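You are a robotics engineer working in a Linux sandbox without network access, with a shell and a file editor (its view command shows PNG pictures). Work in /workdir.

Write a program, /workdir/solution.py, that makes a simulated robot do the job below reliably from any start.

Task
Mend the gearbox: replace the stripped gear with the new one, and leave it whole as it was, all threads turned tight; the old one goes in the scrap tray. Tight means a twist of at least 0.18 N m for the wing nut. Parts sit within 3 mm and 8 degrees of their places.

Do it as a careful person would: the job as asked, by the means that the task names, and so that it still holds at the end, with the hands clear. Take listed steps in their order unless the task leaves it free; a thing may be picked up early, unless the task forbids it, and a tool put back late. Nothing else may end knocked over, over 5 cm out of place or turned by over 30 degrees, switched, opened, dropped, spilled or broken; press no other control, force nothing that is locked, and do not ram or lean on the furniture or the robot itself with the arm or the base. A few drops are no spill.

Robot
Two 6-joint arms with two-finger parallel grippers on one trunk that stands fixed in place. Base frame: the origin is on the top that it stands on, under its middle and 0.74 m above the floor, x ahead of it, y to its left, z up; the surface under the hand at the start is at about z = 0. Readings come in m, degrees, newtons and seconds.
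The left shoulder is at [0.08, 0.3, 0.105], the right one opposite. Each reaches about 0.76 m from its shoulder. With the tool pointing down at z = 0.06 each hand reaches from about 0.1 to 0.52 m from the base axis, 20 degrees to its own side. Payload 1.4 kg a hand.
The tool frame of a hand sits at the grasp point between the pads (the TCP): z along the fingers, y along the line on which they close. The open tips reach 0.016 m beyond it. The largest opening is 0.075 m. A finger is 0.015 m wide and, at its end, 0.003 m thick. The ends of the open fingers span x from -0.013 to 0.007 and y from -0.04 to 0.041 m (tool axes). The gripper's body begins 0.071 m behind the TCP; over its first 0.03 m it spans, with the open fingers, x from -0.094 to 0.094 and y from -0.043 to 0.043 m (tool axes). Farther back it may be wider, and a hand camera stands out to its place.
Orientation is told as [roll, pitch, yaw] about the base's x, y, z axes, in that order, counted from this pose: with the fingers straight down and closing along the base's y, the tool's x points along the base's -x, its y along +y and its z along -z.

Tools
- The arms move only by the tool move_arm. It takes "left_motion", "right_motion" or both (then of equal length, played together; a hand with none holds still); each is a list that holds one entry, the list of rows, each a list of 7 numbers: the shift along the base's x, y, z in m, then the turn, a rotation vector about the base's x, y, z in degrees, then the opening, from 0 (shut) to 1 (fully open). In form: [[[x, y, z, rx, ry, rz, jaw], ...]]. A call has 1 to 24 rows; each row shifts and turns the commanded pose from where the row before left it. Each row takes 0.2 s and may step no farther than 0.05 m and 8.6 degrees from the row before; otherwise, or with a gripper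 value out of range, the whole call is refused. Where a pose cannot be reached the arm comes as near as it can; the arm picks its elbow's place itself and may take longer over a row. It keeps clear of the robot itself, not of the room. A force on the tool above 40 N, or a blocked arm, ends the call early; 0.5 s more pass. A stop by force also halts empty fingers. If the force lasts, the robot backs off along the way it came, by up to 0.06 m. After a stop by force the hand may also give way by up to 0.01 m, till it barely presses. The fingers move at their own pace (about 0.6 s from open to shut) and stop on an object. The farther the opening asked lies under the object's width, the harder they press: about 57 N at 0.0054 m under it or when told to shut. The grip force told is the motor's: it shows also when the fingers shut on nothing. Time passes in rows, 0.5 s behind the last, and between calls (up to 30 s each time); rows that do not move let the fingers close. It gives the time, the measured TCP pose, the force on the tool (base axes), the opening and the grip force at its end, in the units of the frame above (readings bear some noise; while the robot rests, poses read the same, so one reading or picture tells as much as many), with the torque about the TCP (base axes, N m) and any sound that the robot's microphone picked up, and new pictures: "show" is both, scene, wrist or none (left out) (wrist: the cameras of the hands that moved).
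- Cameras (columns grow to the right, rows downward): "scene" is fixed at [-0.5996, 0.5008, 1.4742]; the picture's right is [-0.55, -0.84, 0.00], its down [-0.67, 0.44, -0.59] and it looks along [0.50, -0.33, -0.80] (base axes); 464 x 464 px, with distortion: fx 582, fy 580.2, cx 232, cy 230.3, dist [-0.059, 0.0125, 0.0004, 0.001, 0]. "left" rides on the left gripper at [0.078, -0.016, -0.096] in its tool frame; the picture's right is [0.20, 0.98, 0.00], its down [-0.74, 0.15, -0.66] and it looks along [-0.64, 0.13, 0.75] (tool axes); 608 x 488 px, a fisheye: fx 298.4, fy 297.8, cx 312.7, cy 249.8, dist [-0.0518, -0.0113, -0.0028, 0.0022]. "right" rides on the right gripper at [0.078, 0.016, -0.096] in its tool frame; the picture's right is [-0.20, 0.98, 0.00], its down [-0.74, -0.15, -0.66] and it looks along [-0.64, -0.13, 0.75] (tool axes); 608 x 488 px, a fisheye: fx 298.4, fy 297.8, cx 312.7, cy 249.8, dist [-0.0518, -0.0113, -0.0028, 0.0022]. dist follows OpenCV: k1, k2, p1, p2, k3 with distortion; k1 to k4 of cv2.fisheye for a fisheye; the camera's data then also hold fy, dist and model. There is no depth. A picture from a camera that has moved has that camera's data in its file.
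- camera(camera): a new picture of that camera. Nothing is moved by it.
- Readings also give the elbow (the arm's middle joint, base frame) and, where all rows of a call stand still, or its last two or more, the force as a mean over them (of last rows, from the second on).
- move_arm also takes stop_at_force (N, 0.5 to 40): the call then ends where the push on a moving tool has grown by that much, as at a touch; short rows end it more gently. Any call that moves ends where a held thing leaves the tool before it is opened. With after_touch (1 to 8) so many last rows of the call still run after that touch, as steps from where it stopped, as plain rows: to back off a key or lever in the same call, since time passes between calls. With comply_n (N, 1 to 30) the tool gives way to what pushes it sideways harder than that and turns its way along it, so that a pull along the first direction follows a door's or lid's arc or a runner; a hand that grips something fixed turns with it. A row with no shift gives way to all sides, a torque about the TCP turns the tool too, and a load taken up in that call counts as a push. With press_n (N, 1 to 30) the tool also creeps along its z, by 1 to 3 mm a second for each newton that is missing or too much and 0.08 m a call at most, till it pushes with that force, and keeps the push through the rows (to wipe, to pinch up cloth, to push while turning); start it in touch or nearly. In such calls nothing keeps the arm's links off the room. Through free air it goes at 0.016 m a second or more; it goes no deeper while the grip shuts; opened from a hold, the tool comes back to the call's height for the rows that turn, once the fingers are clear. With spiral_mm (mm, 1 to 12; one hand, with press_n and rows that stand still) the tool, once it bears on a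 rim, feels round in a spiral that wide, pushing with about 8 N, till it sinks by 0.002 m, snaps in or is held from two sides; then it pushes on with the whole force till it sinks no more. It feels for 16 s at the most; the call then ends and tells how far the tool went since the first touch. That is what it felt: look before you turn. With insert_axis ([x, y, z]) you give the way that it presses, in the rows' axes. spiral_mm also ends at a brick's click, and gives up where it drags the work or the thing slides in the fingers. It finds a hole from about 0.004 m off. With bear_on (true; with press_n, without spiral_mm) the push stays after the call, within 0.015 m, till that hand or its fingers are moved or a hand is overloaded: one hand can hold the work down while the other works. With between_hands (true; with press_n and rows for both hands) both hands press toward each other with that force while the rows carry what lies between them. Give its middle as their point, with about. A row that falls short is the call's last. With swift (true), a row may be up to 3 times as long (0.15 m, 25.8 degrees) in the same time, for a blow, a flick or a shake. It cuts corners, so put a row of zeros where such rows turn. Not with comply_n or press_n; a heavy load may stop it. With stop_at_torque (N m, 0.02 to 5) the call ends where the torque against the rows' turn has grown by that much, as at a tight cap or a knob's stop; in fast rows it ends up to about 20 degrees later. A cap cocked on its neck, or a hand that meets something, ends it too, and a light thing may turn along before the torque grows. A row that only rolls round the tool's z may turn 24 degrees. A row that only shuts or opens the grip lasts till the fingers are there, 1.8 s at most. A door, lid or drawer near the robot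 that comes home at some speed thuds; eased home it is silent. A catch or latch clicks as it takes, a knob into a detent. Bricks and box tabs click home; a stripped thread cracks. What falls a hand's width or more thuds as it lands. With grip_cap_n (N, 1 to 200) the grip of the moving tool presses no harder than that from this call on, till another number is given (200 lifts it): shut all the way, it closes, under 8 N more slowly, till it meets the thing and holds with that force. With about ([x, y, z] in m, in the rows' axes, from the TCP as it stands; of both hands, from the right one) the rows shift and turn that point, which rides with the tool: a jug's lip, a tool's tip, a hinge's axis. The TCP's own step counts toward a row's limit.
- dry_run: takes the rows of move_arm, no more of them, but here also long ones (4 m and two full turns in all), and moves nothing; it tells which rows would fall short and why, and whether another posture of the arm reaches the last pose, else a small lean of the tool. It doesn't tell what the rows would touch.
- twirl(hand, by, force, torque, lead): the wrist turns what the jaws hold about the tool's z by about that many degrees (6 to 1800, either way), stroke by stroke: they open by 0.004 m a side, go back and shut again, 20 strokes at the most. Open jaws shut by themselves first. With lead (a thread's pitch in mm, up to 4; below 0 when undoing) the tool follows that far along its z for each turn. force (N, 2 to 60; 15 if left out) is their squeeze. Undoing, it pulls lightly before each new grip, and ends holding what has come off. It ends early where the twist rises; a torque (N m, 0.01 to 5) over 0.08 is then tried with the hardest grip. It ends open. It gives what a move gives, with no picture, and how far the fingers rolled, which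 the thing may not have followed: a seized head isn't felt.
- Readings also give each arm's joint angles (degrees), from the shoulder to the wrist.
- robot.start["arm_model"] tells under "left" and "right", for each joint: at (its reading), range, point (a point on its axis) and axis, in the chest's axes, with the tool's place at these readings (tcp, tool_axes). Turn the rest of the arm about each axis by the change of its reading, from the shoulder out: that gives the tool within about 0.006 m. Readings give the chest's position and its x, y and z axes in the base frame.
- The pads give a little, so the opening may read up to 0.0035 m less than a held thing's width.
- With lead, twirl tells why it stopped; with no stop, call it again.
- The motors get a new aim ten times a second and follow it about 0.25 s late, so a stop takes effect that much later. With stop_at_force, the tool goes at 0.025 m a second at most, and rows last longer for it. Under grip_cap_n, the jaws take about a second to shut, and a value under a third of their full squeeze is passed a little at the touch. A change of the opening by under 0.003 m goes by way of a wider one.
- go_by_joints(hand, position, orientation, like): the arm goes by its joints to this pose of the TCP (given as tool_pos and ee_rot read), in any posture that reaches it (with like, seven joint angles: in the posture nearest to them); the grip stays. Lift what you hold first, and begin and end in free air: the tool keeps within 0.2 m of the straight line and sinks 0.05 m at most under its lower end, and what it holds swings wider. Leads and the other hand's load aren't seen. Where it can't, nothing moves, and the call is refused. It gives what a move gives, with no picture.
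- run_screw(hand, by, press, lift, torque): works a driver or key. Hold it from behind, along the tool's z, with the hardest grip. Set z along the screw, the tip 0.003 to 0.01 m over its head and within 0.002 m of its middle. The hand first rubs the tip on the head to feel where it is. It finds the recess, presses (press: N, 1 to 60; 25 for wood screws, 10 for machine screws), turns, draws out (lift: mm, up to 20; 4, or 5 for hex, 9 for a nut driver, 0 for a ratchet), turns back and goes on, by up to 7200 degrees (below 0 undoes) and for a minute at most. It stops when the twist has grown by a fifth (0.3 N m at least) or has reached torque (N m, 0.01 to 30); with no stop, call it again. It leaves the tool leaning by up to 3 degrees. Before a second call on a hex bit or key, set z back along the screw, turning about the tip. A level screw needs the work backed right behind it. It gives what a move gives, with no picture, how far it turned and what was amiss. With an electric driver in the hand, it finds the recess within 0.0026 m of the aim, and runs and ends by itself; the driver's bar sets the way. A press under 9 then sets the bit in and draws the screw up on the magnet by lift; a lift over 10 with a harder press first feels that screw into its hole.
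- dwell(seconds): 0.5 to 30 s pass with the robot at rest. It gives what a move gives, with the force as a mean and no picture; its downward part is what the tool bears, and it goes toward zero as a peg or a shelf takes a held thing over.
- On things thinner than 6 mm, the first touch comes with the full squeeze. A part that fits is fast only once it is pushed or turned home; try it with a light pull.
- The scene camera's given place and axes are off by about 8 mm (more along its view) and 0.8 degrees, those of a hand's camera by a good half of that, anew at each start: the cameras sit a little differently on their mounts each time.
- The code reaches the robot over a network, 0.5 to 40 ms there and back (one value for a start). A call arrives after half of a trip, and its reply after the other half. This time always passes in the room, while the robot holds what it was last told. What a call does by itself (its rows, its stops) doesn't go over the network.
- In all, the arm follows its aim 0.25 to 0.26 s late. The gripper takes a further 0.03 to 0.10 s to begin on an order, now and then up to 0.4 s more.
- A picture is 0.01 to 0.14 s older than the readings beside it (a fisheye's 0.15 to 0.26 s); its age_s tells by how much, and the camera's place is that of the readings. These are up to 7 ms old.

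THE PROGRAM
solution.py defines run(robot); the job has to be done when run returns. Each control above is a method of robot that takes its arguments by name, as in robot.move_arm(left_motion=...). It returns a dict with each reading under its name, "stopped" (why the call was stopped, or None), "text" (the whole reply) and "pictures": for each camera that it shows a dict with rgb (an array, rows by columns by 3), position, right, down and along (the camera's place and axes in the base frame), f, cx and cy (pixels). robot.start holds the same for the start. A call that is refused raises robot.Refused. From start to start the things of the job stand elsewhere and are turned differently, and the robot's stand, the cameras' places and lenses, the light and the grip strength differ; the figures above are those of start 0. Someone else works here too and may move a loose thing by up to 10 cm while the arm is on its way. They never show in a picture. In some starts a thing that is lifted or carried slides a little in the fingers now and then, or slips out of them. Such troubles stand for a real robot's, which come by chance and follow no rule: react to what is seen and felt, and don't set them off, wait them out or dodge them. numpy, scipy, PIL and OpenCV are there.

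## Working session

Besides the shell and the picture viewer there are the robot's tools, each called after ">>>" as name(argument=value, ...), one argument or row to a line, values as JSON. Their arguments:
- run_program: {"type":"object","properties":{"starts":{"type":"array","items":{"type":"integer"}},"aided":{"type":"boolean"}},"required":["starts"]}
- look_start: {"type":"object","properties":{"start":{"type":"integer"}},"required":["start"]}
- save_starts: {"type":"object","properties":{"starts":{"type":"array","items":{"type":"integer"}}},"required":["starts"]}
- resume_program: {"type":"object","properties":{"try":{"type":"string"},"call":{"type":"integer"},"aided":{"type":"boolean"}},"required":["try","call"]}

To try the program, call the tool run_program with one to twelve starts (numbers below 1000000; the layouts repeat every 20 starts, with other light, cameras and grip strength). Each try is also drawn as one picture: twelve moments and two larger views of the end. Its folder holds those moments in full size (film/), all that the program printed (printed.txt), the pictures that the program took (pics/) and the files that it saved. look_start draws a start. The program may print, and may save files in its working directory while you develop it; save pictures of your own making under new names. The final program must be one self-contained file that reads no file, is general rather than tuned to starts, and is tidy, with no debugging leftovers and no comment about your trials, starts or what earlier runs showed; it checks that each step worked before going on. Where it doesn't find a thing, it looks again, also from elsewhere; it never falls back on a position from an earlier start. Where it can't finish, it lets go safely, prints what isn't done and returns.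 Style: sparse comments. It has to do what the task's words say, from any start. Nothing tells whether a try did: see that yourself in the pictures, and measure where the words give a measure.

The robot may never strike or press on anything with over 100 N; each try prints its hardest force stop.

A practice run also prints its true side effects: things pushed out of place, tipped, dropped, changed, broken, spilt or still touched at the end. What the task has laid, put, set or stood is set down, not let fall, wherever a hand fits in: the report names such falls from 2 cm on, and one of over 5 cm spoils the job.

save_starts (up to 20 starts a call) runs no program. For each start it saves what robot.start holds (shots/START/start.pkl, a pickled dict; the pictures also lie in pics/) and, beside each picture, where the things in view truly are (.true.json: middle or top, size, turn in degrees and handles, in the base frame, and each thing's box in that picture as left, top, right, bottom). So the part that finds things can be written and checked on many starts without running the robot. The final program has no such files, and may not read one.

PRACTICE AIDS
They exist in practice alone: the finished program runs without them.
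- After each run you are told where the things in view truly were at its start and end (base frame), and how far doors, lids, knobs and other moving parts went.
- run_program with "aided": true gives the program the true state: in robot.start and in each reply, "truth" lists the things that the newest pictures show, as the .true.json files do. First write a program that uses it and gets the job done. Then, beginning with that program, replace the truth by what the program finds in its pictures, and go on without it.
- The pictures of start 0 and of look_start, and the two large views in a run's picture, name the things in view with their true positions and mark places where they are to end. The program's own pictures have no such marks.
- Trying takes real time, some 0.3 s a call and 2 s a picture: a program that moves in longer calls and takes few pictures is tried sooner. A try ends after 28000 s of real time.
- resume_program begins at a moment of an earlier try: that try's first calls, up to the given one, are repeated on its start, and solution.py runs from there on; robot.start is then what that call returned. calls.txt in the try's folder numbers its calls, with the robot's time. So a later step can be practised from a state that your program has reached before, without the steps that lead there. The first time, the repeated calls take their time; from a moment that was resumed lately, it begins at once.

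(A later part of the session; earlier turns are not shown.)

```bash
cd /workdir && cat src/f_job.py
```

```text
# ---------------------------------------------------------------- the job

TIGHT = .38
NUT_TILT, NUT_START = 12 * DEG, 48 * DEG
MOST_LEAN = 36 * DEG
WORK_AREA = (-.33, .12), (-.56, .62)


def centred(hold):
    """A part's pose in the tool's frame as the flat pads make it: with its axis midway between them."""
    return frame(rot(np.cross(hold[:3, 2], hold[:3, 2] * [1, 0, 1])) @ hold[:3, :3], hold[:3, 3] * [1, 0, 1])


def inside(box, p):
    """How far a point lies inside a rectangle; below zero outside it."""
    (x0, x1), (y0, y1) = box
    return min(p[0] - x0, x1 - p[0], p[1] - y0, y1 - p[1])


class Job:
    def __init__(self, robot):
        self.robot, self.arms, self.views, self.bumps, self.tray, self.kept_free = robot, {}, [], [], None, None
        self.cap, self.cover = Cap('cap', place(z=.092)), Cover('cover', place(z=.056))
        self.nuts = [Nut(f'{name} wing nut', place(*at, .0637)) for name, at in zip(('first', 'second'), STUDS)]
        self.bearing = Bearing('bearing', place(z=.069))
        self.old, self.new = Gear('stripped gear', place(z=.033)), Gear('new gear', place(z=.033))
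        self.mounted, self.loose = [self.old, self.bearing, self.cover, *self.nuts, self.cap], []

    # looking

    def gearbox(self, but=None):
        parts = [part for part in self.mounted if part is not but]
        return Gearbox([part for part in parts if self.cover not in parts or not isinstance(part, (Gear, Bearing))])

    def look(self, arm, search=False):
        """Takes a picture; measures from it what the hand holds and where the hand is."""
        view, others = arm.snap(), []
        if arm.held:
            if not isinstance(arm.held, Nut):
                self.measure_hold(arm, view)
            others = [Placed(arm.held, inv(arm.mount) @ arm.hold)]
        view.located = arm.locate(view, self.gearbox(), others, search)
        return view

    def measure_hold(self, arm, view):
        part, to_part = arm.held, adjoint(inv(arm.hold) @ frame(p=PAD))
        cov = to_part @ spread([.002, .0004, .002], [1, 4, 3]) @ to_part.T
        if not part.period:
            cov[5], cov[:, 5], cov[5, 5] = 0, 0, 1e-8
        C0 = inv(arm.mount) @ centred(arm.hold)
        others = [Placed(Shaft(), inv(view.T))]
        fit = max((Fit(view, part, C0, cov, others, s) for s in ((2, 1.2, 1.2), (8, 5, 3, 2, 1.2))), key=lambda f: f.score)
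        dev_fit('held', view, fit, inv(C0) @ fit.C)  # dev
        if fit.score > .35:
            arm.hold = arm.mount @ fit.C

    def calibrate(self, arm):
        arm.measure_mount(self.robot.start['pictures'][arm.side])
        distance, toward = norm(arm.base), arm.bearing([0, 0])
        arm.move(arm.facing(arm.base + (arm.tool[:3, 3] - arm.base) * [.8, .8, 0] + .17 * UP, 12 * DEG))
        found = 0
        for short, turn, z, tilt, spin in [(.09, 0, .19, 15, 0), (.08, 10, .17, 10, -30), (.08, -10, .17, 10, 30), (.02, 0, .17, 22, 0)] * 2:
            p = arm.polar(min(distance - short, .38), toward + turn * DEG, z)
            arm.move(arm.leaning(arm.facing(p, tilt * DEG, spin * DEG)))
            found += self.look(arm, search=not found).located
            if found == 4:
                return
        raise Trouble(f'the {arm.side} camera does not make out the gearbox')

    def aside(self, arm, r, degrees, z=0.):
        """The point at distance r from the arm's base, that many degrees to its own side."""
        return arm.polar(r, arm.outward * degrees * DEG + yaw_of(arm.world), z)

    def survey(self, arm):
        for r, degrees in ((.22, -50), (.26, -10), (.26, 30), (.24, 70)):
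            p = self.aside(arm, r, degrees, .15)
            if inside(WORK_AREA, p) > 0:
                self.go(arm, arm.facing(p, 5 * DEG))
                self.views.append(self.look(arm))

    def seek(self, view, part, near, reach):
        """Updates a loose part's pose if the view shows it."""
        neighbours, others = [other for other in self.loose if other is not part], [Placed(self.gearbox(), inv(view.T))]
        if part.fallen:
            twins = [other.pose[:2, 3] for other in neighbours if type(other) is type(part)]
            fit = refit(view, part, part.pose, others) if reach < .03 else find_fallen(view, part, near, reach, others, twins)
            dev_fit('fallen ' + part.name, view, fit, view.T @ fit.C)  # dev
            if fit.score < .48 or fit.count < 60:
                return False
            part.pose = right_way_round(view, part, view.T @ fit.C) if part is self.cap else view.T @ fit.C
            near, reach = part.pose[:2, 3], .006
            if lean_of(part.pose) > 3 * DEG or part.pose[2, 3] > PLATE_TOP + .012:
                return True
            part.fallen = False
        fit = find_part(view, part, near, reach, others, [other.pose[:2, 3] for other in neighbours])
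        dev_fit(part.name, view, fit, view.T @ fit.C)  # dev
        if fit.score < (.36 if reach < .03 else .43) or fit.count < 50:
            return False
        T = view.T @ fit.C
        turn = wrap(yaw_of(T) - yaw_of(part.pose), part.period) if part.period else 0
        part.pose = place(*T[:3, 3], yaw_of(part.pose) + turn)
        return True

    def look_from(self, arm, p):
        self.go(arm, arm.leaning(arm.facing([*p[:2], max(p[2], self.floor(arm, p))])), opening=.075)
        return self.look(arm)

    def above(self, arm, part):
        near = part.pose[:2, 3]
        return arm.polar(np.clip(norm(near - arm.base[:2]), .16, .4), arm.bearing(near), .12)

    def search(self, arm, part):
        """Looks over the arm's side of the table, first where the part was last."""
        near = part.pose[:2, 3]
        spots = [self.aside(arm, r, degrees, .15) for r, degrees in grid((.19, .29), np.arange(-50, 101, 30))]
        for p in [self.above(arm, part)] + sorted(spots, key=lambda p: norm(p[:2] - near)):
            if inside(WORK_AREA, p) > -.02:
                view = self.look_from(arm, p)
                if self.seek(view, part, near, .012):
                    return True
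                if self.seek(view, part, p[:2], .12):
                    if part.fallen:
                        self.seek(self.look_from(arm, self.above(arm, part)), part, part.pose[:2, 3], .012)
                    return True
        return False

    def on_shaft(self, view, part):
        """The part's pose if the view shows it on its shaft or stud."""
        fit = find_on_shaft(view, part, [Placed(self.gearbox(but=part), inv(view.T))])
        dev_fit('shaft ' + part.name, view, fit, inv(part.seat) @ view.T @ fit.C)  # dev
        T = view.T @ fit.C
        if fit.score > .4 and fit.count > 40:
            return place(*part.seat[:2, 3], max(T[2, 3], part.seat[2, 3]), yaw_of(T))

    def spot_tray(self, view, near, reach):
        middle, score = find_tray(view, near, reach)
        dev_note('tray', middle, round(score, 2))  # dev
        return middle if score > .2 else None

    # getting about

    def floor(self, arm, p, lean=0.):
        """The least height at which the TCP may travel over a point, with the hand leaning that much."""
        hang, radius = .016 + .02 * any(part.fallen for part in self.loose), .03
        if arm.held:
            carried, radius = arm.carried, arm.held.radius
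            hang = arm.tool[2, 3] - carried[2, 3] + arm.held.droop(max(0, lean_of(carried) - 10 * DEG))
        away = min(norm(p[:2]), norm(p[:2] - [.07, -.14]) + .04) - .095 - max(radius, .33 * (lean - 15 * DEG))
        return hang + np.clip(.134 - away, .05, .134)

    def route(self, arm, T, higher=0.):
        lean = max(slant(arm.tool), slant(T))
        return arm.route(T, lambda p: self.floor(arm, p, lean) + higher)

    def go(self, arm, T, **options):
        """Travels to a pose, clear of the gearbox, the other hand and what lies on the table."""
        for other in self.arms.values():
            if other is not arm and norm(other.tool[:2, 3] - T[:2, 3]) < .3:
                self.withdraw(other)
        for higher in (0, .03):
            if arm.adrift:
                arm.anchor()
            if arm.move(*self.route(arm, T, higher), step=.04, **options):
                return
        raise Trouble(f'the {arm.side} hand is held up on its way')

    def withdraw(self, arm):
        self.go(arm, arm.facing(self.aside(arm, .24, 25, .15), 8 * DEG))

    def nearest(self, p):
        return min(self.arms.values(), key=lambda arm: norm(arm.base[:2] - p[:2]) - .01 * arm.outward)

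    def obstacles(self, but):
        """What stands round the gearbox, as upright cylinders (x, y, radius, height)."""
        out = [(*arm.base[:2], .06, .16) for arm in self.arms.values()] + [(*self.pole, .07, 1.)]
        out += [(*part.pose[:2, 3], part.radius, part.pose[2, 3] + part.height) for part in self.loose if part is not but]
        return out + ([] if but is self.old else [(*self.tray, .105, .03)])

    def clearance(self, T, part):
        """How far the open hand stays from everything but the part and the bench; below zero if it would hit the bench."""
        X = apply(T, Fingers(part.opening).skin())
        if (X[:, 2] - bench_height(X) - .12 * np.linalg.norm(X - T[:3, 3], axis=1)).min() < -.007:
            return -1.
        things = self.gearbox().solids + [Drum(r, 0, h, place(x, y)) for x, y, r, h in self.obstacles(part)]
        return min(thing.gap(X) for thing in things)

    def choose(self, arm, part, options):
        """Of (cost, pose) pairs, the cheapest pose that leaves the hand room and that the arm can get to."""
        rated = [(cost, self.clearance(T, part), T) for cost, T in options
                 if abs(wrap(heading(T) - arm.bearing(T[:3, 3]))) < 110 * DEG and arm.room(raised(T, .005)) > 0]
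        for _, clearance, T in sorted(rated, key=lambda option: option[0] - min(option[1], .02)):
            inward = frame(p=arm.base - arm.polar(.005, arm.bearing(T[:3, 3]), .003)) @ T
            with suppress(OutOfReach):
                if clearance > 0 and arm.passes([*self.route(arm, arm.leaning(raised(T, .04))), T, inward]):
                    return T

    def stance(self, arm, part):
        """The heading and the least tilt with which the arm can carry a part up and down the shaft."""
        if isinstance(part, Nut):
            return 90 * DEG, NUT_TILT
        yaw = 0. if part is self.cover else arm.bearing([0, 0])
        for tilt in np.arange(0, 36) * DEG:
            if arm.room(place(z=SHAFT_TOP + .014) @ part.grasp(yaw, tilt)) > (.5 + .4 * part.weight) * DEG:
                return yaw, tilt
        raise Trouble(f'the {arm.side} hand cannot reach the shaft')

    # taking and leaving

    def close_on(self, arm, part, T):
        arm.settle(T, .001, 3)
        arm.rest(opening=0)
        if abs(arm.width - part.width) > .003:
            arm.grip(part.opening)
            return False
        self.take(arm, part)
        return True

    def take(self, arm, part):
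        arm.held, arm.hold, part.fallen = part, centred(inv(arm.tool) @ part.pose), False
        self.move_to([], part)

    def move_to(self, group, part):
        for old in (self.mounted, self.loose):
            if part in old:
                old.remove(part)
        group.append(part)

    def let_go(self, arm, rise):
        part, arm.load = arm.held, 0.
        arm.rest()
        part.pose, arm.held = arm.carried, None
        arm.grip(part.opening)
        arm.move(arm.leaning(raised(arm.tool, rise)), step=.012, free=False)

    def take_off(self, arm, part):
        z = part.pose[2, 3]
        T = place(z=z) @ part.grasp(*self.stance(arm, part))
        self.go(arm, arm.leaning(raised(T, max(.035, .137 - z - part.tip))), opening=part.opening)
        self.look(arm)
        for _ in range(3):
            arm.move(T, step=.012)
            self.look(arm)
            if self.close_on(arm, part, T):
                break
            arm.move(arm.leaning(raised(T, .03)), step=.012)
        else:
            raise Trouble(f'the fingers do not get hold of the {part.name}')
        self.look(arm)
        arm.load = part.weight
        self.draw_up(arm, raised(T, SHAFT_TOP - z))

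    def draw_up(self, arm, T):
        """Lifts the held part past the pose T, where it leaves the shaft."""
        for extra in (.013, .018, .025):
            arm.move(arm.leaning(raised(T, extra)), step=.008, free=False)
            self.look(arm)
            if arm.carried[2, 3] > SHAFT_TOP + .006:
                return
        raise Trouble(f'the {arm.held.name} does not come off the shaft')

    def free_spots(self, arm, part):
        """Places on the table or the plate where the part can wait, the best first."""
        things = np.vstack([np.array(self.obstacles(part))[:, :3], FOOTPRINT])
        if self.kept_free is not None and part is not self.cover and self.cover in self.mounted:
            things = np.vstack([things, [*self.kept_free[:2], self.cover.radius]])
        spots = []
        for r, degrees in grid(np.arange(.18, .39, .02), np.arange(-60, 121, 5)):
            p = self.aside(arm, r, degrees)
            edge = inside(PLATE, p)
            p[2] = PLATE_TOP * (edge > 0)
            gap = min((np.hypot(*(things[:, :2] - p[:2]).T) - things[:, 2]).min(), abs(edge) + .015) - max(part.radius, .03)
            if gap > .02 and inside(WORK_AREA, p) > 0 and WORK_AREA[0][0] + part.radius < p[0] < 0:
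                spots.append((.5 * norm(p) - 2 * min(gap, .06) + abs(r - .29) + 3 * max(0, .22 - r) + 10 * p[2], p))
        return (p for _, p in sorted(spots, key=lambda spot: spot[0]) if self.is_clear(p, part.radius + .012))

    def is_clear(self, spot, radius):
        if any(norm(spot - bump) < .08 for bump in self.bumps):
            return False
        for view in sorted(self.views, key=lambda view: norm(view.T[:3, 3] + .2 * view.T[:3, 2] - spot))[:3]:
            edges = clutter(view, spot, radius)
            if edges is not None:
                return edges < .45
        return False

    def upright(self, arm, p, facing):
        """The tool's pose at about that heading that stands the held part at p, as upright as the hand's lean allows."""
        T = inv(arm.hold)
        excess = max(0, slant(T) - MOST_LEAN)
        T = frame(rot(T[:3, 1] * np.copysign(excess, -T[2, 0])), arm.held.droop(excess) * UP) @ T
        return place(*p, wrap(facing - heading(T))) @ T

    def set_down(self, arm, p):
        part = arm.held
        T = self.choose(arm, part, [(.008 * abs(spin) ** 1.5, self.upright(arm, p, arm.bearing(p) + spin)) for spin in span(100, 20) * DEG])
        if T is None:
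            return False
        self.go(arm, arm.leaning(raised(T, .025)))
        self.look(arm)
        T = self.upright(arm, p, heading(T))
        arm.move(raised(T, -.005), step=.005, free=False)
        if arm.tool[2, 3] > T[2, 3] + .012:
            self.bumps.append(p)
            return False
        self.let_go(arm, .05)
        self.loose.append(part)
        part.fallen = bool(part.slants) and slant(arm.hold) > MOST_LEAN
< truncated lines 307-401 >
...(at[:2, 3] - part.seat[:2, 3]) < .18:
            view = self.look_from(arm, part.seat[:3, 3])
            pose = self.on_shaft(view, part)
            if pose is None:
                self.seek(view, part, part.seat[:2, 3], .14)
            else:
                part.pose, part.fallen = pose, False
                self.move_to(self.mounted, part)

    # putting together

    def over_seat(self, arm, facing, z):
        """The tool's pose that has the held part in line with its seat, its underside at height z."""
        part = arm.held
        turn = wrap(facing - heading(part.seat @ inv(arm.hold)))
        if part.period and not isinstance(part, Nut):
            turn -= wrap(turn, part.period)
        return place(*part.seat[:2, 3], z, turn) @ inv(arm.hold)

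    def enter(self, arm, facing):
        """Threads the held part's bore over the end of the shaft."""
        self.go(arm, arm.leaning(self.over_seat(arm, facing, SHAFT_TOP + .013)))
        self.look(arm)
        for dx, dy in [(0, 0), (0, 0), (1, 0), (-1, 0), (0, 1), (0, -1), (2, 0), (-2, 0)]:
            arm.move(arm.leaning(self.over_seat(arm, facing, SHAFT_TOP + .006)), step=.006)
            self.look(arm)
            arm.dip(frame(p=rot([0, 0, facing]) @ [.0012 * dx, .0012 * dy, 0]) @ self.over_seat(arm, facing, SHAFT_TOP), .004, .01)
            self.look(arm)
            dev_note('ENTER', arm.held.name, (log(arm.carried) * [1e3, 1e3, 1e3, 57.3, 57.3, 57.3]).round(1))  # dev
            if arm.carried[2, 3] < SHAFT_TOP - .004:
                return norm(arm.carried[:2, 3]) < .008
        return False

    def snap_home(self, arm, T, press):
        """Pushes the cap onto its catch and tries it with a light pull."""
        for force in (press, -3):
            arm.move(T, step=.005, free=False, press=force)
        self.look(arm)
        dev_note('SNAP', (log(arm.carried) * [1e3, 1e3, 1e3, 57.3, 57.3, 57.3]).round(1), arm.reply[arm.side + '_force'], tr('spline cap'))  # dev
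        return arm.carried[2, 3] < self.cap.seat[2, 3] + .002

    def push_home(self, arm, facing):
        """Slides the held part down the shaft, rocking it where teeth or studs are in the way."""
        part, z = arm.held, arm.held.seat[2, 3]
        if part.period:
            arm.move(self.over_seat(arm, facing, z + .028), step=.006, free=False)
            self.look(arm)
            arm.settle(self.over_seat(arm, facing, z + .028), .001, 2)
        for wiggle in (0, 2, 4, 8, 16, 32):
            T = self.over_seat(arm, facing, z)
            if wiggle:
                turns = [place(yaw=s * wiggle * DEG) @ raised(T, max(0, -arm.error(T)[2] - .004)) for s in (1, -1, 0)]
                arm.move(*turns, step=.006, free=False, press=3)
            arm.move(T, step=.005, free=False, press=6 + wiggle / 2)
            self.look(arm)
            dev_note('SEAT', part.name, (log(arm.carried) * [1e3, 1e3, 1e3, 57.3, 57.3, 57.3]).round(1), arm.reply[arm.side + '_force'], tr(part.name))  # dev
            if arm.carried[2, 3] < z + .0022 if part is not self.cap else self.snap_home(arm, T, 14 + wiggle / 2):
                return True
        return False

    def put_on(self, arm):
        part = arm.held
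        facing, z = self.stance(arm, part)[0], part.seat[2, 3]
        try:
            home = self.enter(arm, facing) and self.push_home(arm, facing)
        except OutOfReach:
            home = False
        if not home:
            self.draw_up(arm, raised(arm.tool, SHAFT_TOP - arm.carried[2, 3]))
            raise Misfit(f'the {part.name} does not go home')
        self.let_go(arm, .14 - z - part.tip)
        part.pose = part.seat
        self.mounted.append(part)
        seen = self.on_shaft(self.look(arm), part)
        if seen is None:
            raise Lost(f'the {part.name} is not to be seen on the shaft')
        if seen[2, 3] > z + .005:
            part.pose = seen
            raise Misfit(f'the {part.name} does not stay home')

    # wing nuts

    def spin(self, arm, nut):
        """The hand's heading, counted from the line from the arm's base to the nut's stud."""
        return wrap(heading(arm.tool) - arm.bearing(nut.seat[:3, 3]))

    def at_nut(self, arm, nut, spin, z):
        """The tool's pose for a nut whose underside is at height z."""
        facing = arm.bearing(nut.seat[:3, 3]) + spin
        if arm.held:
            return self.over_seat(arm, facing, z)
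        return place(*nut.seat[:2, 3], max(z, nut.seat[2, 3] + .0015)) @ nut.grasp(facing, NUT_TILT)

    def along_wings(self, arm, nut, middle):
        """The spin, within a quarter turn of middle, that has the wings between the pads."""
        return wrap(find_turn(self.look(arm), nut) + 90 * DEG - arm.bearing(nut.seat[:3, 3]) - middle, np.pi) + middle

    def swing(self, arm, nut, spin, z, step=23, then=(), hold=1, **options):
        """Turns the hand about the nut's stud, step degrees to a row."""
        start = self.spin(arm, nut)
        spins = np.linspace(start, spin, int(abs(spin - start) / (step * DEG)) + 2)[1:]
        return arm.move(*[self.at_nut(arm, nut, s, z) for s in spins], *then, step=1, hold=hold, swift=step > 8.5, **options)

    def regrip(self, arm, nut, spin, z):
        """Opens the fingers, swings them round well above the cover and takes the nut again."""
        nut.pose = place(*nut.seat[:2, 3], z)
        arm.rest()
        for within in (.002, .001, .001, .001, .001):
            T = self.at_nut(arm, nut, spin, z)
            self.swing(arm, nut, spin, max(z, nut.seat[2, 3] + .007), then=[T], opening=.05)
            if norm(arm.error(T)[:3]) > 1.5 * within:
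                arm.settle(T, within, 3)
            arm.rest(opening=0)
            if abs(arm.width - nut.width) < .003:
                return
            dev_note('MISS', arm.width, (arm.error(T)[:3] * 1e3).round(1))  # dev
            z += .0015 * np.sign(arm.width - nut.width)
            arm.grip(.05)
            spin = self.along_wings(arm, nut, np.clip(spin, -15 * DEG, 15 * DEG))
        raise Trouble(f'the fingers do not get hold of the {nut.name}')

    def comes_free(self, arm, low):
        """Tries with a light pull whether the nut in the fingers, held at height low before, is off its thread."""
        arm.move(raised(arm.tool, .008), step=.003, free=False)
        dev_note('PULL', round((arm.tool[2, 3] - low) * 1000, 1), arm.reply[arm.side + '_force'], tr('wing nut'))  # dev
        return arm.tool[2, 3] > low + .0045

    def unscrew(self, arm, nut):
        z = nut.pose[2, 3]
        self.go(arm, arm.leaning(self.at_nut(arm, nut, 0, z + .04)), opening=.06)
        spin = self.along_wings(arm, nut, -15 * DEG)
        arm.move(self.at_nut(arm, nut, 0, z + .006), step=.008)
        self.look(arm)
        for _ in range(24):
            self.regrip(arm, nut, spin, z)
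            low, hold = arm.tool[2, 3], inv(arm.tool) @ place(*nut.seat[:2, 3], z, heading(arm.tool) + 90 * DEG)
            self.swing(arm, nut, 90 * DEG, z + .009, free=False)
            dev_note('UNDO', arm.width, round((arm.tool[2, 3] - low) * 1000, 1), arm.reply[arm.side + '_force'], tr('wing nut'))  # dev
            if arm.tool[2, 3] > low + .002 and self.comes_free(arm, low + .001):
                nut.pose = arm.tool @ hold
                self.take(arm, nut)
                arm.move(arm.leaning(raised(arm.tool, .02)), step=.008, free=False)
                return
            z, spin = min(z + .0005, STUD_TOP), -90 * DEG
        raise Trouble(f'the {nut.name} does not come off')

    def start_thread(self, arm):
        """Sets the held nut on its stud and turns it until a light pull shows that it has caught."""
        nut = arm.held
        spin = np.clip(wrap(NUT_START - arm.bearing(nut.seat[:3, 3]) - 45 * DEG, np.pi) + 45 * DEG, -10 * DEG, 95 * DEG)
        for shift in (0, .002, -.002, 0, .004, -.004):
            self.go(arm, arm.leaning(self.at_nut(arm, nut, spin, STUD_TOP + .015)))
            self.measure_hold(arm, self.look(arm))
            hold, arm.hold = arm.hold, frame(p=[shift, 0, 0]) @ arm.hold
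            arm.move(self.at_nut(arm, nut, spin, STUD_TOP + .008), step=.006)
            self.look(arm)
            arm.dip(self.at_nut(arm, nut, spin, STUD_TOP), .004, .005, .0008)
            self.swing(arm, nut, -90 * DEG, STUD_TOP - .002, 8, press=3, free=False, stop_at_torque=.25)
            if not self.comes_free(arm, arm.tool[2, 3] - .001):
                return
            arm.hold = hold
        arm.move(arm.leaning(raised(arm.tool, .02)), step=.008, free=False)
        raise Misfit(f'the {nut.name} does not catch the thread')

    def tighten(self, arm, nut, z, idle):
        """Turns on in small steps till the twist is enough, or the wrist is at its end."""
        for spin in np.arange(self.spin(arm, nut) - 4 * DEG, -106 * DEG, -4 * DEG):
            arm.move(self.at_nut(arm, nut, spin, z), step=1, hold=1, free=False)
            twist = arm.reply[arm.side + '_moment'][2] - idle
            dev_note('TIGHT', round(twist, 2), np.degrees(arm.q_aim - arm.q)[5].round(1), round(self.spin(arm, nut) / DEG), tr('wing nut'))  # dev
            if twist > TIGHT:
                return True
        return False

    def screw_on(self, arm):
        nut = arm.held
        self.start_thread(arm)
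        arm.held, nut.pose = None, nut.seat
        self.mounted.append(nut)
        z, idle, snug = STUD_TOP - .0005, [], False
        for stroke in range(24):
            self.regrip(arm, nut, min(self.spin(arm, nut) + np.pi, 95 * DEG), z)
            z = max(z - .0005, nut.seat[2, 3])
            free = not snug and self.swing(arm, nut, -90 * DEG, z, 8, hold=0, free=False, stop_at_torque=.1)
            twist, usual = arm.reply[arm.side + '_moment'][2], np.median(idle) if len(idle) > 2 else .1
            dev_note('RUN', stroke, free, twist, arm.width, round(self.spin(arm, nut) / DEG), tr('wing nut'))  # dev
            if free and twist < usual + .1:
                idle.append(twist)
            elif self.tighten(arm, nut, z, usual):
                break
            else:
                snug = arm.reply[arm.side + '_moment'][2] > usual + .1
        else:
            raise Trouble(f'the {nut.name} does not get tight')
        arm.rest()
        arm.grip(.05)
        arm.move(arm.leaning(raised(arm.tool, .04)), step=.01, free=False)
        self.on_shaft(self.look(arm), nut)  # dev
        if stroke < 8:
            raise Misfit(f'the {nut.name} jams before it is down')
        nut.pose = nut.seat

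    # the whole job

    def begin(self):
        picture = self.robot.start['pictures']['scene']
        for _ in range(3):
            base = find_gearbox(View(picture), self.gearbox())
            if base is not None:
                break
            picture = self.robot.camera(camera='scene')['pictures']['scene']
        else:
            raise Trouble('the gearbox is not to be seen')
        self.pole = inv(base)[:2, 3]
        arms = [Arm(self.robot, side, base) for side in ('right', 'left')]
        for arm in arms:
            self.arms[arm.side] = arm
            self.calibrate(arm)
            self.survey(arm)
        ahead = [(view, view.T[:2, 3] + .12 * view.T[:2, 2] / norm(view.T[:2, 2])) for view in self.views]
        self.tray, score = max((find_tray(view, near, .14) for view, near in ahead), key=lambda found: found[1])
        dev_note('tray', self.tray, score)  # dev
        if score < .2:
            raise Trouble('the scrap tray is not to be seen')
        if not (any(self.seek(view, self.new, near, .15) for view, near in ahead[::-1]) or any(self.search(arm, self.new) for arm in arms[::-1])):
            raise Trouble('the new gear is not to be seen')
        self.loose.append(self.new)
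        self.kept_free = next(self.free_spots(self.nearest([0, 0]), self.cover), None)

    def handle(self, part, leave):
        """Takes the part from where it is and hands it to leave; after a slip or a misfit it is taken again."""
        arm = own = self.nearest(self.tray if part is self.old else part.pose[:2, 3] if part is self.new else part.seat[:2, 3])
        for _ in range(6):
            try:
                if arm.held:
                    self.park(arm)
                if part not in self.mounted:
                    self.fetch(arm, part, anyhow=leave == self.park)
                elif isinstance(part, Nut):
                    self.unscrew(arm, part)
                else:
                    self.take_off(arm, part)
                if arm is own or not (part is self.old or isinstance(part, Nut)):
                    return leave(arm)
                self.park(arm)
                arm = own
            except Lost as trouble:
                dev_note('LOST', part.name, arm.tool[:3, 3], arm.reply['text'][-300:]), dev_mark('lost', self)  # dev
                last = trouble
                self.recover(arm, part)
            except Elsewhere as trouble:
                dev_note('ELSEWHERE', trouble)  # dev
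                last, arm = trouble, next(other for other in self.arms.values() if other is not arm)
            except Misfit as trouble:
                dev_note('MISFIT', trouble), dev_mark('misfit', self)  # dev
                last = trouble
        raise last

    def steps(self):
        for part in (self.cap, *self.nuts, self.cover, self.bearing):
            yield f'take off the {part.name}', part, self.park
        yield 'scrap the stripped gear', self.old, self.scrap
        for part in (self.new, self.bearing, self.cover, *self.nuts[::-1], self.cap):
            yield f'fit the {part.name}', part, self.screw_on if isinstance(part, Nut) else self.put_on

    def put_by(self, arm):
        """Parks what the hand holds, unless it is on the gearbox."""
        if arm.held and (norm((arm.carried - arm.held.seat)[:2, 3]) > .01 or arm.carried[2, 3] > SHAFT_TOP):
            self.park(arm)

    def lower(self, arm):
        """Lets what the hand holds down onto whatever is below it."""
        if arm.held:
            arm.move(raised(arm.tool, -arm.carried[2, 3]), step=.005, free=False, stop_at_force=10)

    def release(self, arm):
        arm.held, arm.load = None, 0.
        arm.rest(opening=max(arm.width + .015, .05))

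    def stand_down(self):
        """Puts down what the hands still hold and takes them clear."""
        for arm in self.arms.values():
            for act in (self.put_by, self.lower, self.release, self.withdraw):
                try:
                    act(arm)
                except (Trouble, self.robot.Refused) as trouble:
                    print(f'While clearing the {arm.side} hand: {trouble}.')


def run(robot):
    job = Job(robot)
    steps = list(job.steps())
    try:
        job.begin()
        while steps:
            job.handle(*steps[0][1:])
            steps.pop(0)
        print('The gearbox is mended.')
    except (Trouble, robot.Refused) as trouble:
        print(f'Stopped: {trouble}. Not done: {", ".join(step[0] for step in steps)}.')
    job.stand_down()
```

```bash
cd /workdir && sed -n 304,404p src/f_job.py
```

```text
        self.let_go(arm, .05)
        self.loose.append(part)
        part.fallen = bool(part.slants) and slant(arm.hold) > MOST_LEAN
        self.seek(self.look(arm), part, p, .05 if part.fallen else .015)
        return True

    def park(self, arm):
        if not any(self.set_down(arm, spot) for spot in self.free_spots(arm, arm.held)):
            raise Trouble(f'there is no room for the {arm.held.name}')

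    def scrap(self, arm):
        moved = False
        for _ in range(4):
            self.go(arm, arm.leaning(self.upright(arm, [*self.tray, .08], arm.bearing(self.tray))))
            view = self.look(arm)
            for solid in arm.held.solids:
                rims = np.vstack([circle(solid.r, z, step=.02)[0] for z in (solid.z0, solid.z1)])
                view.block(apply(inv(arm.mount) @ arm.hold, rims))
            seen = self.spot_tray(view, self.tray, .12)
            if seen is None:
                continue
            there = norm(seen - self.tray) < .025
            if moved or not there:
                self.tray, moved = seen, True
            if there and self.set_down(arm, np.r_[self.tray, .004]):
                return
        raise Trouble('the stripped gear does not go into the tray')

    def best_grasp(self, arm, part, yaw, tilt):
        options = []
        for turn in np.arange(0, 2 * np.pi - 1e-6, part.period or 15 * DEG):
            T = part.pose @ part.grasp(yaw + turn, tilt)
            options.append((.004 * abs(wrap(heading(T) - arm.bearing(T[:3, 3]))) if part.period else .04 * abs(wrap(turn)), T))
        return self.choose(arm, part, options)

    def any_grasp(self, arm, part, yaw):
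        """A grasp, with the fingers closing about level, that is good enough to move the part and to right it as far as can be."""
        options, skin = [], Fingers(part.opening).skin()
        for turn, tilt, shallower in grid(np.arange(0, 2 * np.pi - 1e-6, part.grasps_apart), span(165, 7.5) * DEG, (0, .002, .004)):
            T = part.pose @ raised(part.grasp(yaw + turn, tilt), shallower)
            roll, spin = abs(T[2, 1]), wrap(heading(T) - arm.bearing(T[:3, 3]))
            if roll < .37 and slant(T) < 50 * DEG and Placed(part, part.pose).gap(apply(T, skin)) > 0:
                regrasps = abs(tilt) // (MOST_LEAN + 26 * DEG)
                cost = .05 * roll + .01 * slant(T) + .012 * abs(tilt - .1) + .03 * regrasps + .004 * abs(spin) + 1.5 * shallower
                options.append((cost, T))
        return self.choose(arm, part, options)

    def reach_down(self, arm, part, T):
        """Brings the open fingers round a loose part; before a low grasp they feel where the table is."""
        if not arm.move(raised(T, .003), step=.01):
            return False
        if part.tip < .004 and not part.fallen:
            arm.move(raised(T, -.008), step=.004, free=False, press=2)
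            arm.rest(arm.CALM)
            arm.touch(bench_height(part.pose[:3, 3]))
        return True

    def pick_up(self, arm, part, T):
        """Takes a loose part at about the grasp T; False if it is not where it was or the fingers miss it."""
        grasp, was = inv(part.pose) @ T, part.pose
        self.go(arm, arm.leaning(raised(T, .04)), opening=part.opening)
        if not self.seek(self.look(arm), part, was[:2, 3], .012) or norm(log(inv(was) @ part.pose)[3:]) > 15 * DEG:
            return False
        if not (self.reach_down(arm, part, part.pose @ grasp) and self.seek(self.look(arm), part, part.pose[:2, 3], .006)
                and self.close_on(arm, part, part.pose @ grasp)):
            arm.move(arm.leaning(raised(arm.tool, .05)), step=.012)
            return False
        self.look(arm)
        arm.load = part.weight
        arm.move(arm.leaning(raised(arm.tool, .035)), step=.01, free=False)
        return True

    def fetch(self, arm, part, anyhow=False):
        """Picks a loose part up, anyhow or held the way it has to be for the gearbox; for that it may first be set down anew."""
        yaw, tilt = self.stance(arm, part)
        for _ in range(8):
            if not self.search(arm, part):
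                raise Elsewhere(f'the {part.name} is not to be seen')
            fitting = None if part.fallen else self.best_grasp(arm, part, yaw, tilt)
            T = self.any_grasp(arm, part, yaw) if fitting is None else fitting
            if T is None:
                raise Elsewhere(f'the {part.name} is out of reach')
            grasp = inv(part.pose) @ T
            dev_note('GRASP', fitting is not None, (log(grasp @ frame(DOWN)) * [1e3, 1e3, 1e3, 57.3, 57.3, 57.3]).round(0), 'lean', round(180 - lean_of(T) / DEG), 'clear', round(self.clearance(T, part) * 1e3))  # dev
            if self.pick_up(arm, part, T):
                dev_note('HELD', round(lean_of(grasp @ arm.hold) / DEG, 1))  # dev
                if anyhow and slant(arm.hold) < MOST_LEAN or T is fitting and lean_of(grasp @ arm.hold) < 7 * DEG:
                    return
                self.park(arm)
        raise Trouble(f'the fingers do not get hold of the {part.name}')

    def recover(self, arm, part):
        """Finds out whether a part that has got away is on its shaft or stud; if not, it counts as fallen."""
        at, arm.held, arm.load = arm.carried if arm.held else part.seat, None, 0.
        arm.grip(part.opening)
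        part.pose, part.fallen = place(*at[:2, 3], 0, yaw_of(at)), bool(part.slants)
        self.move_to(self.loose, part)
        if norm(at[:2, 3] - part.seat[:2, 3]) < .18:
            view = self.look_from(arm, part.seat[:3, 3])
            pose = self.on_shaft(view, part)
            if pose is None:
```

```bash
cd /workdir && cat src/e_arm.py
```

```text
# ---------------------------------------------------------------- the arms

class Trouble(Exception):
    pass


class Lost(Trouble):
    """A part has slipped out of the fingers."""


class Elsewhere(Trouble):
    """A loose part is not where this arm can see and take it."""


class OutOfReach(Trouble):
    def __init__(self, arm, T):
        super().__init__(f'the {arm.side} hand cannot reach {np.round(T[:3, 3], 3)}')


class Misfit(Trouble):
    """A part does not go into its place as it is held."""


class Arm:
    """Moves a hand in the world frame, learning from its camera how far the readings are off.

    The filter's state: the base's pose, each joint's offset, gain and flex, the camera's mount,
    and a local error that fades as the arm moves on.
    """
    FLEX = np.array([-.36, -.07, -.06, -.13, -.15, -.41])
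    FRICTION = np.array([.3, .78, .98, .62, .55, .5]) * DEG
    STIFFNESS = np.array([80., 80, 80, 5, 5, 5])
    SCATTER = np.array([.15, .15, .15, .2, .2, .25]) * DEG
    SLOWNESS = np.array([0, 0, 0, .45, .45, .45])
    LOCAL = spread(.0005, .14)
    CALM = 3  # still rows after which the arm is at rest even in the camera's delayed picture

    def __init__(self, robot, side, gearbox):
        self.robot, self.side, self.chain = robot, side, Chain(robot.start, side)
        self.world = inv(gearbox)
        self.base = apply(self.world, self.chain.points[0] * [1, 1, 0])
        self.mount, self.outward = mount(side), 1 if side == 'left' else -1
        self.x = np.zeros(36)
        self.P = np.diag(np.r_[.02, .02, .005, np.array([.6, 1.2, 2.5, 1, 1, 1, 3.5, 1.5, 1.5]) * DEG,
                               [.006] * 3, [.012] * 3, np.abs(self.FLEX) * .4, [.0015] * 3, [.25 * DEG] * 3, [0] * 6] ** 2)
        self.P[30:, 30:] = self.LOCAL
        self.drag = np.c_[np.zeros(6), self.FRICTION]
        self.drag_cov = np.array([np.diag([.6 * DEG, .2 * f]) ** 2 for f in self.FRICTION])
        self.jaw, self.aim, self.adrift, self.load = 1., None, False, 0.
        self.held, self.hold = None, None
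        self.read(robot.start)
        self.q_start, self.q_seen = self.q, self.q
        self.senses = np.sign(self.chain.axes[:, 2])

    def read(self, reply):
        s = self.side
        self.reply, self.width = reply, reply[s + '_width']
        R = Rotation.from_euler('xyz', reply[s + '_ee_rot'], degrees=True).as_matrix() @ DOWN
        self.reading = frame(R, reply[s + '_tool_pos'])
        q = np.radians(reply[s + '_joint angles'])[Chain.JOINTS]
        fine = self.chain.solve(self.reading, q)
        self.q = q if fine is None else fine
        if self.aim is None:
            self.aim, self.q_aim = self.reading, self.q
        self.lag = np.clip(self.q_aim - self.q, -4 * DEG, 4 * DEG)

    @property
    def flex(self):
        return self.FLEX + self.x[18:24]

    def fade(self, q):
        return np.exp(-np.abs(q - self.q_seen).max() / (25 * DEG))

    def camera_at(self, q, lag, x):
        true_q = q + x[6:12] + x[12:18] * (q - self.q_start) + (self.FLEX + x[18:24]) * lag
        return exp(x[:6]) @ self.world @ self.chain.pose(true_q) @ exp(x[30:] * self.fade(q)) @ self.mount @ exp(x[24:30])

    def tool_at(self, q, lag):
        return self.camera_at(q, lag, self.x) @ inv(self.mount)

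    @property
    def tool(self):
        return self.tool_at(self.q, self.lag)

    @property
    def carried(self):
        return self.tool @ self.hold

    def joints_for(self, T, q, lag=0.):
        for _ in range(3):
            q = self.chain.solve(self.chain.pose(q) @ inv(self.tool_at(q, lag)) @ T, q)
            if q is None:
                return None
        return q

    def room(self, T):
        """How far the joints stay from their limits at this pose; below zero where it is out of reach."""
        bearing = self.bearing(T[:3, 3])
        q = self.joints_for(T, self.q_start + self.senses * [bearing - yaw_of(self.world), 0, 0, 0, 0, wrap(heading(T) - bearing)])
        return -1. if q is None else self.chain.room(q) - 2.5 * DEG

    def passes(self, poses):
        """Whether the arm gets through these poses without meeting a limit or the robot's body."""
        rows, last, q = [], self.aim, self.q
        for T in poses[::-(len(poses) // 20 + 1)][::-1]:
            q = self.joints_for(T, q)
            if q is None or self.chain.room(q) < DEG:
                return False
            S = self.chain.pose(q + self.lead(q))
            rows.append([*(S - last)[:3, 3].tolist(), *np.degrees(rotvec(S[:3, :3] @ last[:3, :3].T)).tolist(), 1.])
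            last = S
        return 'fall short' not in self.robot.dry_run(**{self.side + '_motion': [rows]})['text']

    def bearing(self, p):
        return np.arctan2(p[1] - self.base[1], p[0] - self.base[0])

    def polar(self, r, bearing, z):
        return self.base + [r * np.cos(bearing), r * np.sin(bearing), z]

    def facing(self, p, tilt=0., spin=0.):
        """The pose at p with the fingers tilted away from the arm's base."""
        return hand(p, self.bearing(p) + spin, tilt)

    def leaning(self, T):
        """The pose with the fingers leaned outward as far as it takes to be within reach."""
        a = self.bearing(T[:3, 3])
        for lean in np.arange(0, 46, 2) * DEG:
            S = frame(rot([lean * np.sin(a), -lean * np.cos(a), 0]) @ T[:3, :3], T[:3, 3])
            if self.room(S) > 0:
                return S
        raise OutOfReach(self, T)

    # seeing

    def snap(self):
        view = View(self.robot.camera(camera=self.side)['pictures'][self.side])
        for body in Fingers(self.width).bodies():
            view.block(apply(inv(self.mount), body))
        view.T = self.camera_at(self.q, self.lag, self.x)
        dev_view(self, view)  # dev
        return view

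    def measure_mount(self, picture):
        nominal = mount(self.side)
        cov = adjoint(nominal) @ spread([.004, .004, .007], .5) @ adjoint(nominal).T
        fits = [Fit(View(picture), Fingers(self.width), inv(nominal), cov, sigmas=(8, 4, 2, 1.2, 1.2),
                    start=frame(p=[0, 0, dz]) @ inv(nominal)) for dz in (0, -.008, .008)]
        best = max(fits, key=lambda f: f.score)
        self.mount = inv(best.C)
        return best.score

    def forget(self):
        """Fades the local error by the way that the arm has come since it was last measured."""
        fade = self.fade(self.q)
        self.x[30:] *= fade
        self.P[30:] *= fade
        self.P[:, 30:] *= fade
        self.P[30:, 30:] += self.LOCAL * (1.02 - fade ** 2)
        self.q_seen = self.q

    def touch(self, level):
        """Corrects the arm's model by the height of the surface that the fingertips rest on."""
        tips = np.vstack([Fingers(self.width).points(side, Fingers.TIP, Fingers.HEEL) for side in (1, -1)])
        off = level - apply(self.tool, tips)[:, 2].min()
        dev_note('TOUCH', round(off * 1e3, 1), self.reply[self.side + '_force'])  # dev
        if -.012 < off < .006:
            self.forget()
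            self.x[30:33] += self.tool[2, :3] * off

    def locate(self, view, shape, others=(), search=False):
        """Corrects the view's pose, and the arm's model, by the gearbox in the picture."""
        self.forget()
        C0 = inv(self.camera_at(self.q, self.lag, self.x))
        H = np.transpose([log(inv(C0) @ inv(self.camera_at(self.q, self.lag, self.x + d))) for d in np.eye(36) * 1e-4]) / 1e-4
        cov = H @ self.P @ H.T
        if search:
            turns = np.tile(np.eye(4), (31 * 31 * 5, 1, 1))
            turns[:, :3, :3] = Rotation.from_rotvec(grid(span(15, 1), span(15, 1), span(5, 2.5)), degrees=True).as_matrix()
            C, _ = match_gearbox(view, yellowness(view), turns @ C0)
            fits = [Fit(view, shape, C0, cov, others, (10, 7, 4, 2, 1.5, 1.2), frame(p=[0, 0, dz]) @ C) for dz in (0, -.012, .012)]
        else:
            fits = [Fit(view, shape, C0, cov, others, s) for s in ((3, 2, 1.2), (8, 5, 3, 2, 1.2))]
        fit = max(fits, key=lambda f: f.score)
        dev_fit('box', view, fit, inv(C0) @ fit.C)  # dev
        if fit.score < .4 or fit.count < 40:
            return False
        info = fit.info @ np.linalg.inv(np.eye(6) + spread(.0001, .04) @ fit.info)
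        seen = log(inv(C0) @ fit.C)
        gain = self.P @ H.T @ np.linalg.inv(cov)
        self.x += gain @ seen
        self.P -= gain @ (cov - np.linalg.inv(np.linalg.inv(cov) + info)) @ gain.T
        self.P = (self.P + self.P.T) / 2
        for _ in range(2):
            self.x += gain @ (seen - log(inv(C0) @ inv(self.camera_at(self.q, self.lag, self.x))))
        view.T = inv(fit.C)
        return True

    # moving

    def send(self, aims, hold=0, opening=None, **options):
        """Runs through these joint aims, one row each, after setting the fingers. False if stopped short."""
        rows, last = [], self.aim
        if opening is not None:
            self.jaw = float(np.clip(opening / .075, 0, 1))
            rows.append([0.] * 6 + [self.jaw])
        for q in aims:
            q = np.clip(q, *(self.chain.limits + [.2 * DEG, -.2 * DEG]).T)
            T = self.chain.pose(q)
            shift, turn = T[:3, 3] - last[:3, 3], np.degrees(rotvec(T[:3, :3] @ last[:3, :3].T))
            n = int(max(norm(shift) / .049, norm(turn) / 8.5) / (3 if options.get('swift') else 1)) + 1
            rows += [[*(shift / n).tolist(), *(turn / n).tolist(), self.jaw]] * n
            last, self.q_aim = T, q
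        self.aim = last
        rows += [[0.] * 6 + [self.jaw]] * hold
        for i in range(0, len(rows), 24):
            reply = self.robot.move_arm(**{self.side + '_motion': [rows[i:i + 24]]}, **options)
            short = bool(reply['stopped']) or any('out of reach' in key for key in reply)
            if short:
                self.aim, self.adrift = None, True
            self.read(reply)
            short and dev_note('SHORT', brief(reply, self.side))  # dev
            if self.held and self.width < self.held.width - .004:
                raise Lost(f'the {self.held.name} has slipped out of the fingers')
            if short:
                return False
        return True

    def anchor(self):
        """After a stop the commanded pose is only roughly known; an absolute move on the spot fixes it again."""
        q = np.clip(self.q + self.lead(self.q), *(self.chain.limits + [.5 * DEG, -.5 * DEG]).T)
        T = self.chain.pose(q)
        angles = Rotation.from_matrix(T[:3, :3] @ DOWN.T).as_euler('xyz', degrees=True)
        try:
            reply = self.robot.go_by_joints(hand=self.side, position=T[:3, 3].tolist(), orientation=angles.tolist(),
                                            like=self.reply[self.side + '_joint angles'])
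        except self.robot.Refused:
            dev_note('ANCHOR refused', _tb.format_exc()[-300:])  # dev
            return
        dev_note('ANCHOR', (np.subtract(reply[self.side + '_tool_pos'], self.reading[:3, 3]) * 1e3).round(1), np.subtract(reply[self.side + '_joint angles'], self.reply[self.side + '_joint angles']).round(1), reply['stopped'])  # dev
        self.aim, self.q_aim, self.adrift = None if reply['stopped'] else T, q, bool(reply['stopped'])
        self.read(reply)

    def lead(self, q, way=0., press=0.):
        """How far each joint's aim has to be from q to bear the load, press down and move that way."""
        lever = self.chain.walk(q + self.x[6:12])[1][2]
        return self.drag[:, 0] + way * self.drag[:, 1] + lever * (self.load - press) / self.STIFFNESS

    def learn(self, way, missing, distance, speed):
        """Updates each joint's bias and friction by what a free move has fallen short."""
        self.drag_cov[:, 0, 0] += (.05 * DEG) ** 2 + min(.01 * distance, .3 * DEG) ** 2
        for j in np.flatnonzero(way):
            h, P = np.array([1, way[j]]), self.drag_cov[j]
            s = h @ P @ h + self.SCATTER[j] ** 2 + (.1 * speed[j]) ** 2
            gain = P @ h / s
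            self.drag[j] += gain * np.clip(missing[j], -2.5 * s ** .5, 2.5 * s ** .5)
            P -= np.outer(gain, gain) * s

    def move(self, *poses, step=.03, hold=CALM, free=True, press=0., **options):
        """Moves straight from pose to pose. free: nothing touches, so what is missing at the end is friction."""
        last, path = self.tool, [self.q]
        for T in poses:
            d = log(inv(last) @ T)
            n = int(max(norm(d[:3]) / step, norm(d[3:]) / (step * 220 * DEG))) + 1
            for t in np.arange(1, n + 1) / n:
                path.append(self.joints_for(blend(last, T, t), path[-1]))
                if path[-1] is None or self.chain.room(path[-1]) < .3 * DEG:
                    raise OutOfReach(self, T)
            last = T
        path = np.array(path)
        path[0] += self.flex * self.lag
        turns = np.array([path[min(i + 2, len(path) - 1)] - path[max(0, min(i, len(path) - 4))] for i in range(len(path) - 1)])
        ways = np.sign(turns) * (np.abs(turns) > .1 * DEG)
        leads = np.array([self.lead(q, way, press) for q, way in zip(path[1:], ways)])
        goals = path[1:] - self.flex * leads
        ahead = np.vstack([(path[2:] - path[:-2]) / 2 * self.SLOWNESS, np.zeros(6)])
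        done = self.send(goals + leads + ahead, hold, **options)
        dev_note('move', len(goals), np.degrees(goals[-1] - self.q).round(2), (self.error(poses[-1]) * [1e3, 1e3, 1e3, 57.3, 57.3, 57.3]).round(1), self.reply[self.side + '_force'], self.reply.get('heard', ''))  # dev
        if done and free:
            self.learn(ways[-1], goals[-1] - self.q, norm(path[-1, :4] - path[0, :4]), path[-1] - path[-2])
        return done

    def route(self, T, floor):
        """Poses that swing round the arm's base to T, keeping the TCP above floor(p) on the way."""
        start = self.tool
        ends = np.array([[norm((S[:3, 3] - self.base)[:2]), self.bearing(S[:3, 3]), S[2, 3]] for S in (start, T)])
        spins = [wrap(heading(S) - a) for S, a in zip((start, T), ends[:, 1])]
        untwisted = [S @ frame(S[:3, :3].T @ rot([0, 0, -a - s]) @ S[:3, :3]) for S, a, s in zip((start, T), ends[:, 1], spins)]
        count = int(max(norm((T - start)[:2, 3]) / .028, abs(spins[1] - spins[0]) / (15 * DEG))) + 2
        poses = []
        for t in np.linspace(0, 1, count):
            r, a, z = ends[0] + t * (ends[1] - ends[0])
            p = self.polar(r, a, z)
            p[2] = max(z, floor(p))
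            R = rot([0, 0, a + spins[0] + t * (spins[1] - spins[0])]) @ blend(*untwisted, t)[:3, :3]
            poses.append(self.leaning(frame(R, p)))
        rising = [self.leaning(blend(start, poses[0], t)) for t in (.33, .67)] if poses[0][2, 3] > start[2, 3] + .02 else []
        sinking = [self.leaning(blend(poses[-1], T, t)) for t in (.33, .67)] if poses[-1][2, 3] > T[2, 3] + .02 else []
        return [*rising, *poses, *sinking, T]

    def error(self, T):
        here = self.tool
        return np.r_[T[:3, 3] - here[:3, 3], rotvec(T[:3, :3] @ here[:3, :3].T)]

    def settle(self, T, within=.0007, tries=6, height=.8):
        """Closes in on a pose. Each joint that moves stops a little at random, so as few as possible do."""
        weight = np.array([1, 1, height, .025, .025, .04])
        for _ in range(tries):
            e = self.error(T) * weight
            dev_note('settle', (self.error(T) * [1e3, 1e3, 1e3, 57.3, 57.3, 57.3]).round(1))  # dev
            if norm(e) < within:
                return True
            J = self.world_jacobian() * weight[:, None]
            e -= J @ (self.flex * (self.lead(self.q) - self.lag))
            options = []
            for use in grid(*[(0, 1)] * 6)[1:]:
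                d = np.linalg.lstsq(J * use, e, rcond=1e-6)[0] * use
                options.append((norm(J @ d - e) ** 2 + norm(J * use * self.SCATTER) ** 2, d))
            d = min(options, key=lambda option: option[0])[1]
            way = np.sign(d)
            goal = self.q + d - self.flex * way * self.drag[:, 1]
            self.send([goal + self.lead(goal, way)], 2)
            self.learn(way, goal - self.q, 0, d)
        return norm(self.error(T) * weight) < 2 * within

    def world_jacobian(self):
        R = self.world[:3, :3]
        J = self.chain.walk(self.q + self.x[6:12])[1]
        return np.vstack([R @ J[:3], R @ J[3:]])

    def dip(self, T, above, below, within=.0006):
        """Goes down through T from above it to below it, by the shoulder alone for a true aim."""
        q = self.joints_for(T, self.q)
        if q is None:
            raise OutOfReach(self, T)
        rise = np.eye(6)[1] / self.chain.walk(q)[1][2, 1]
        over = self.tool_at(q + rise * above, 0.)
        self.settle(over, within, height=.4)
        if norm(self.error(over)[:2]) > .005:
            return False
        start, way = self.q + self.flex * (self.lag - self.lead(self.q)), -np.sign(rise)
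        depth = self.tool[2, 3] - T[2, 3] + below
        goals = [start - rise * d for d in np.linspace(0, depth, int(depth / .003) + 2)[1:]]
        done = self.send([q + self.lead(q, way) for q in goals], self.CALM)
        dev_note('dip', (self.error(T) * [1e3, 1e3, 1e3, 57.3, 57.3, 57.3]).round(1), self.reply[self.side + '_force'], self.reply.get('heard', ''))  # dev
        return done

    def rest(self, hold=0, **options):
        """Takes the strain off the joints."""
        return self.send([self.q + self.lead(self.q)], hold, **options)

    def grip(self, opening, **options):
        return self.send([], opening=opening, **options)
```

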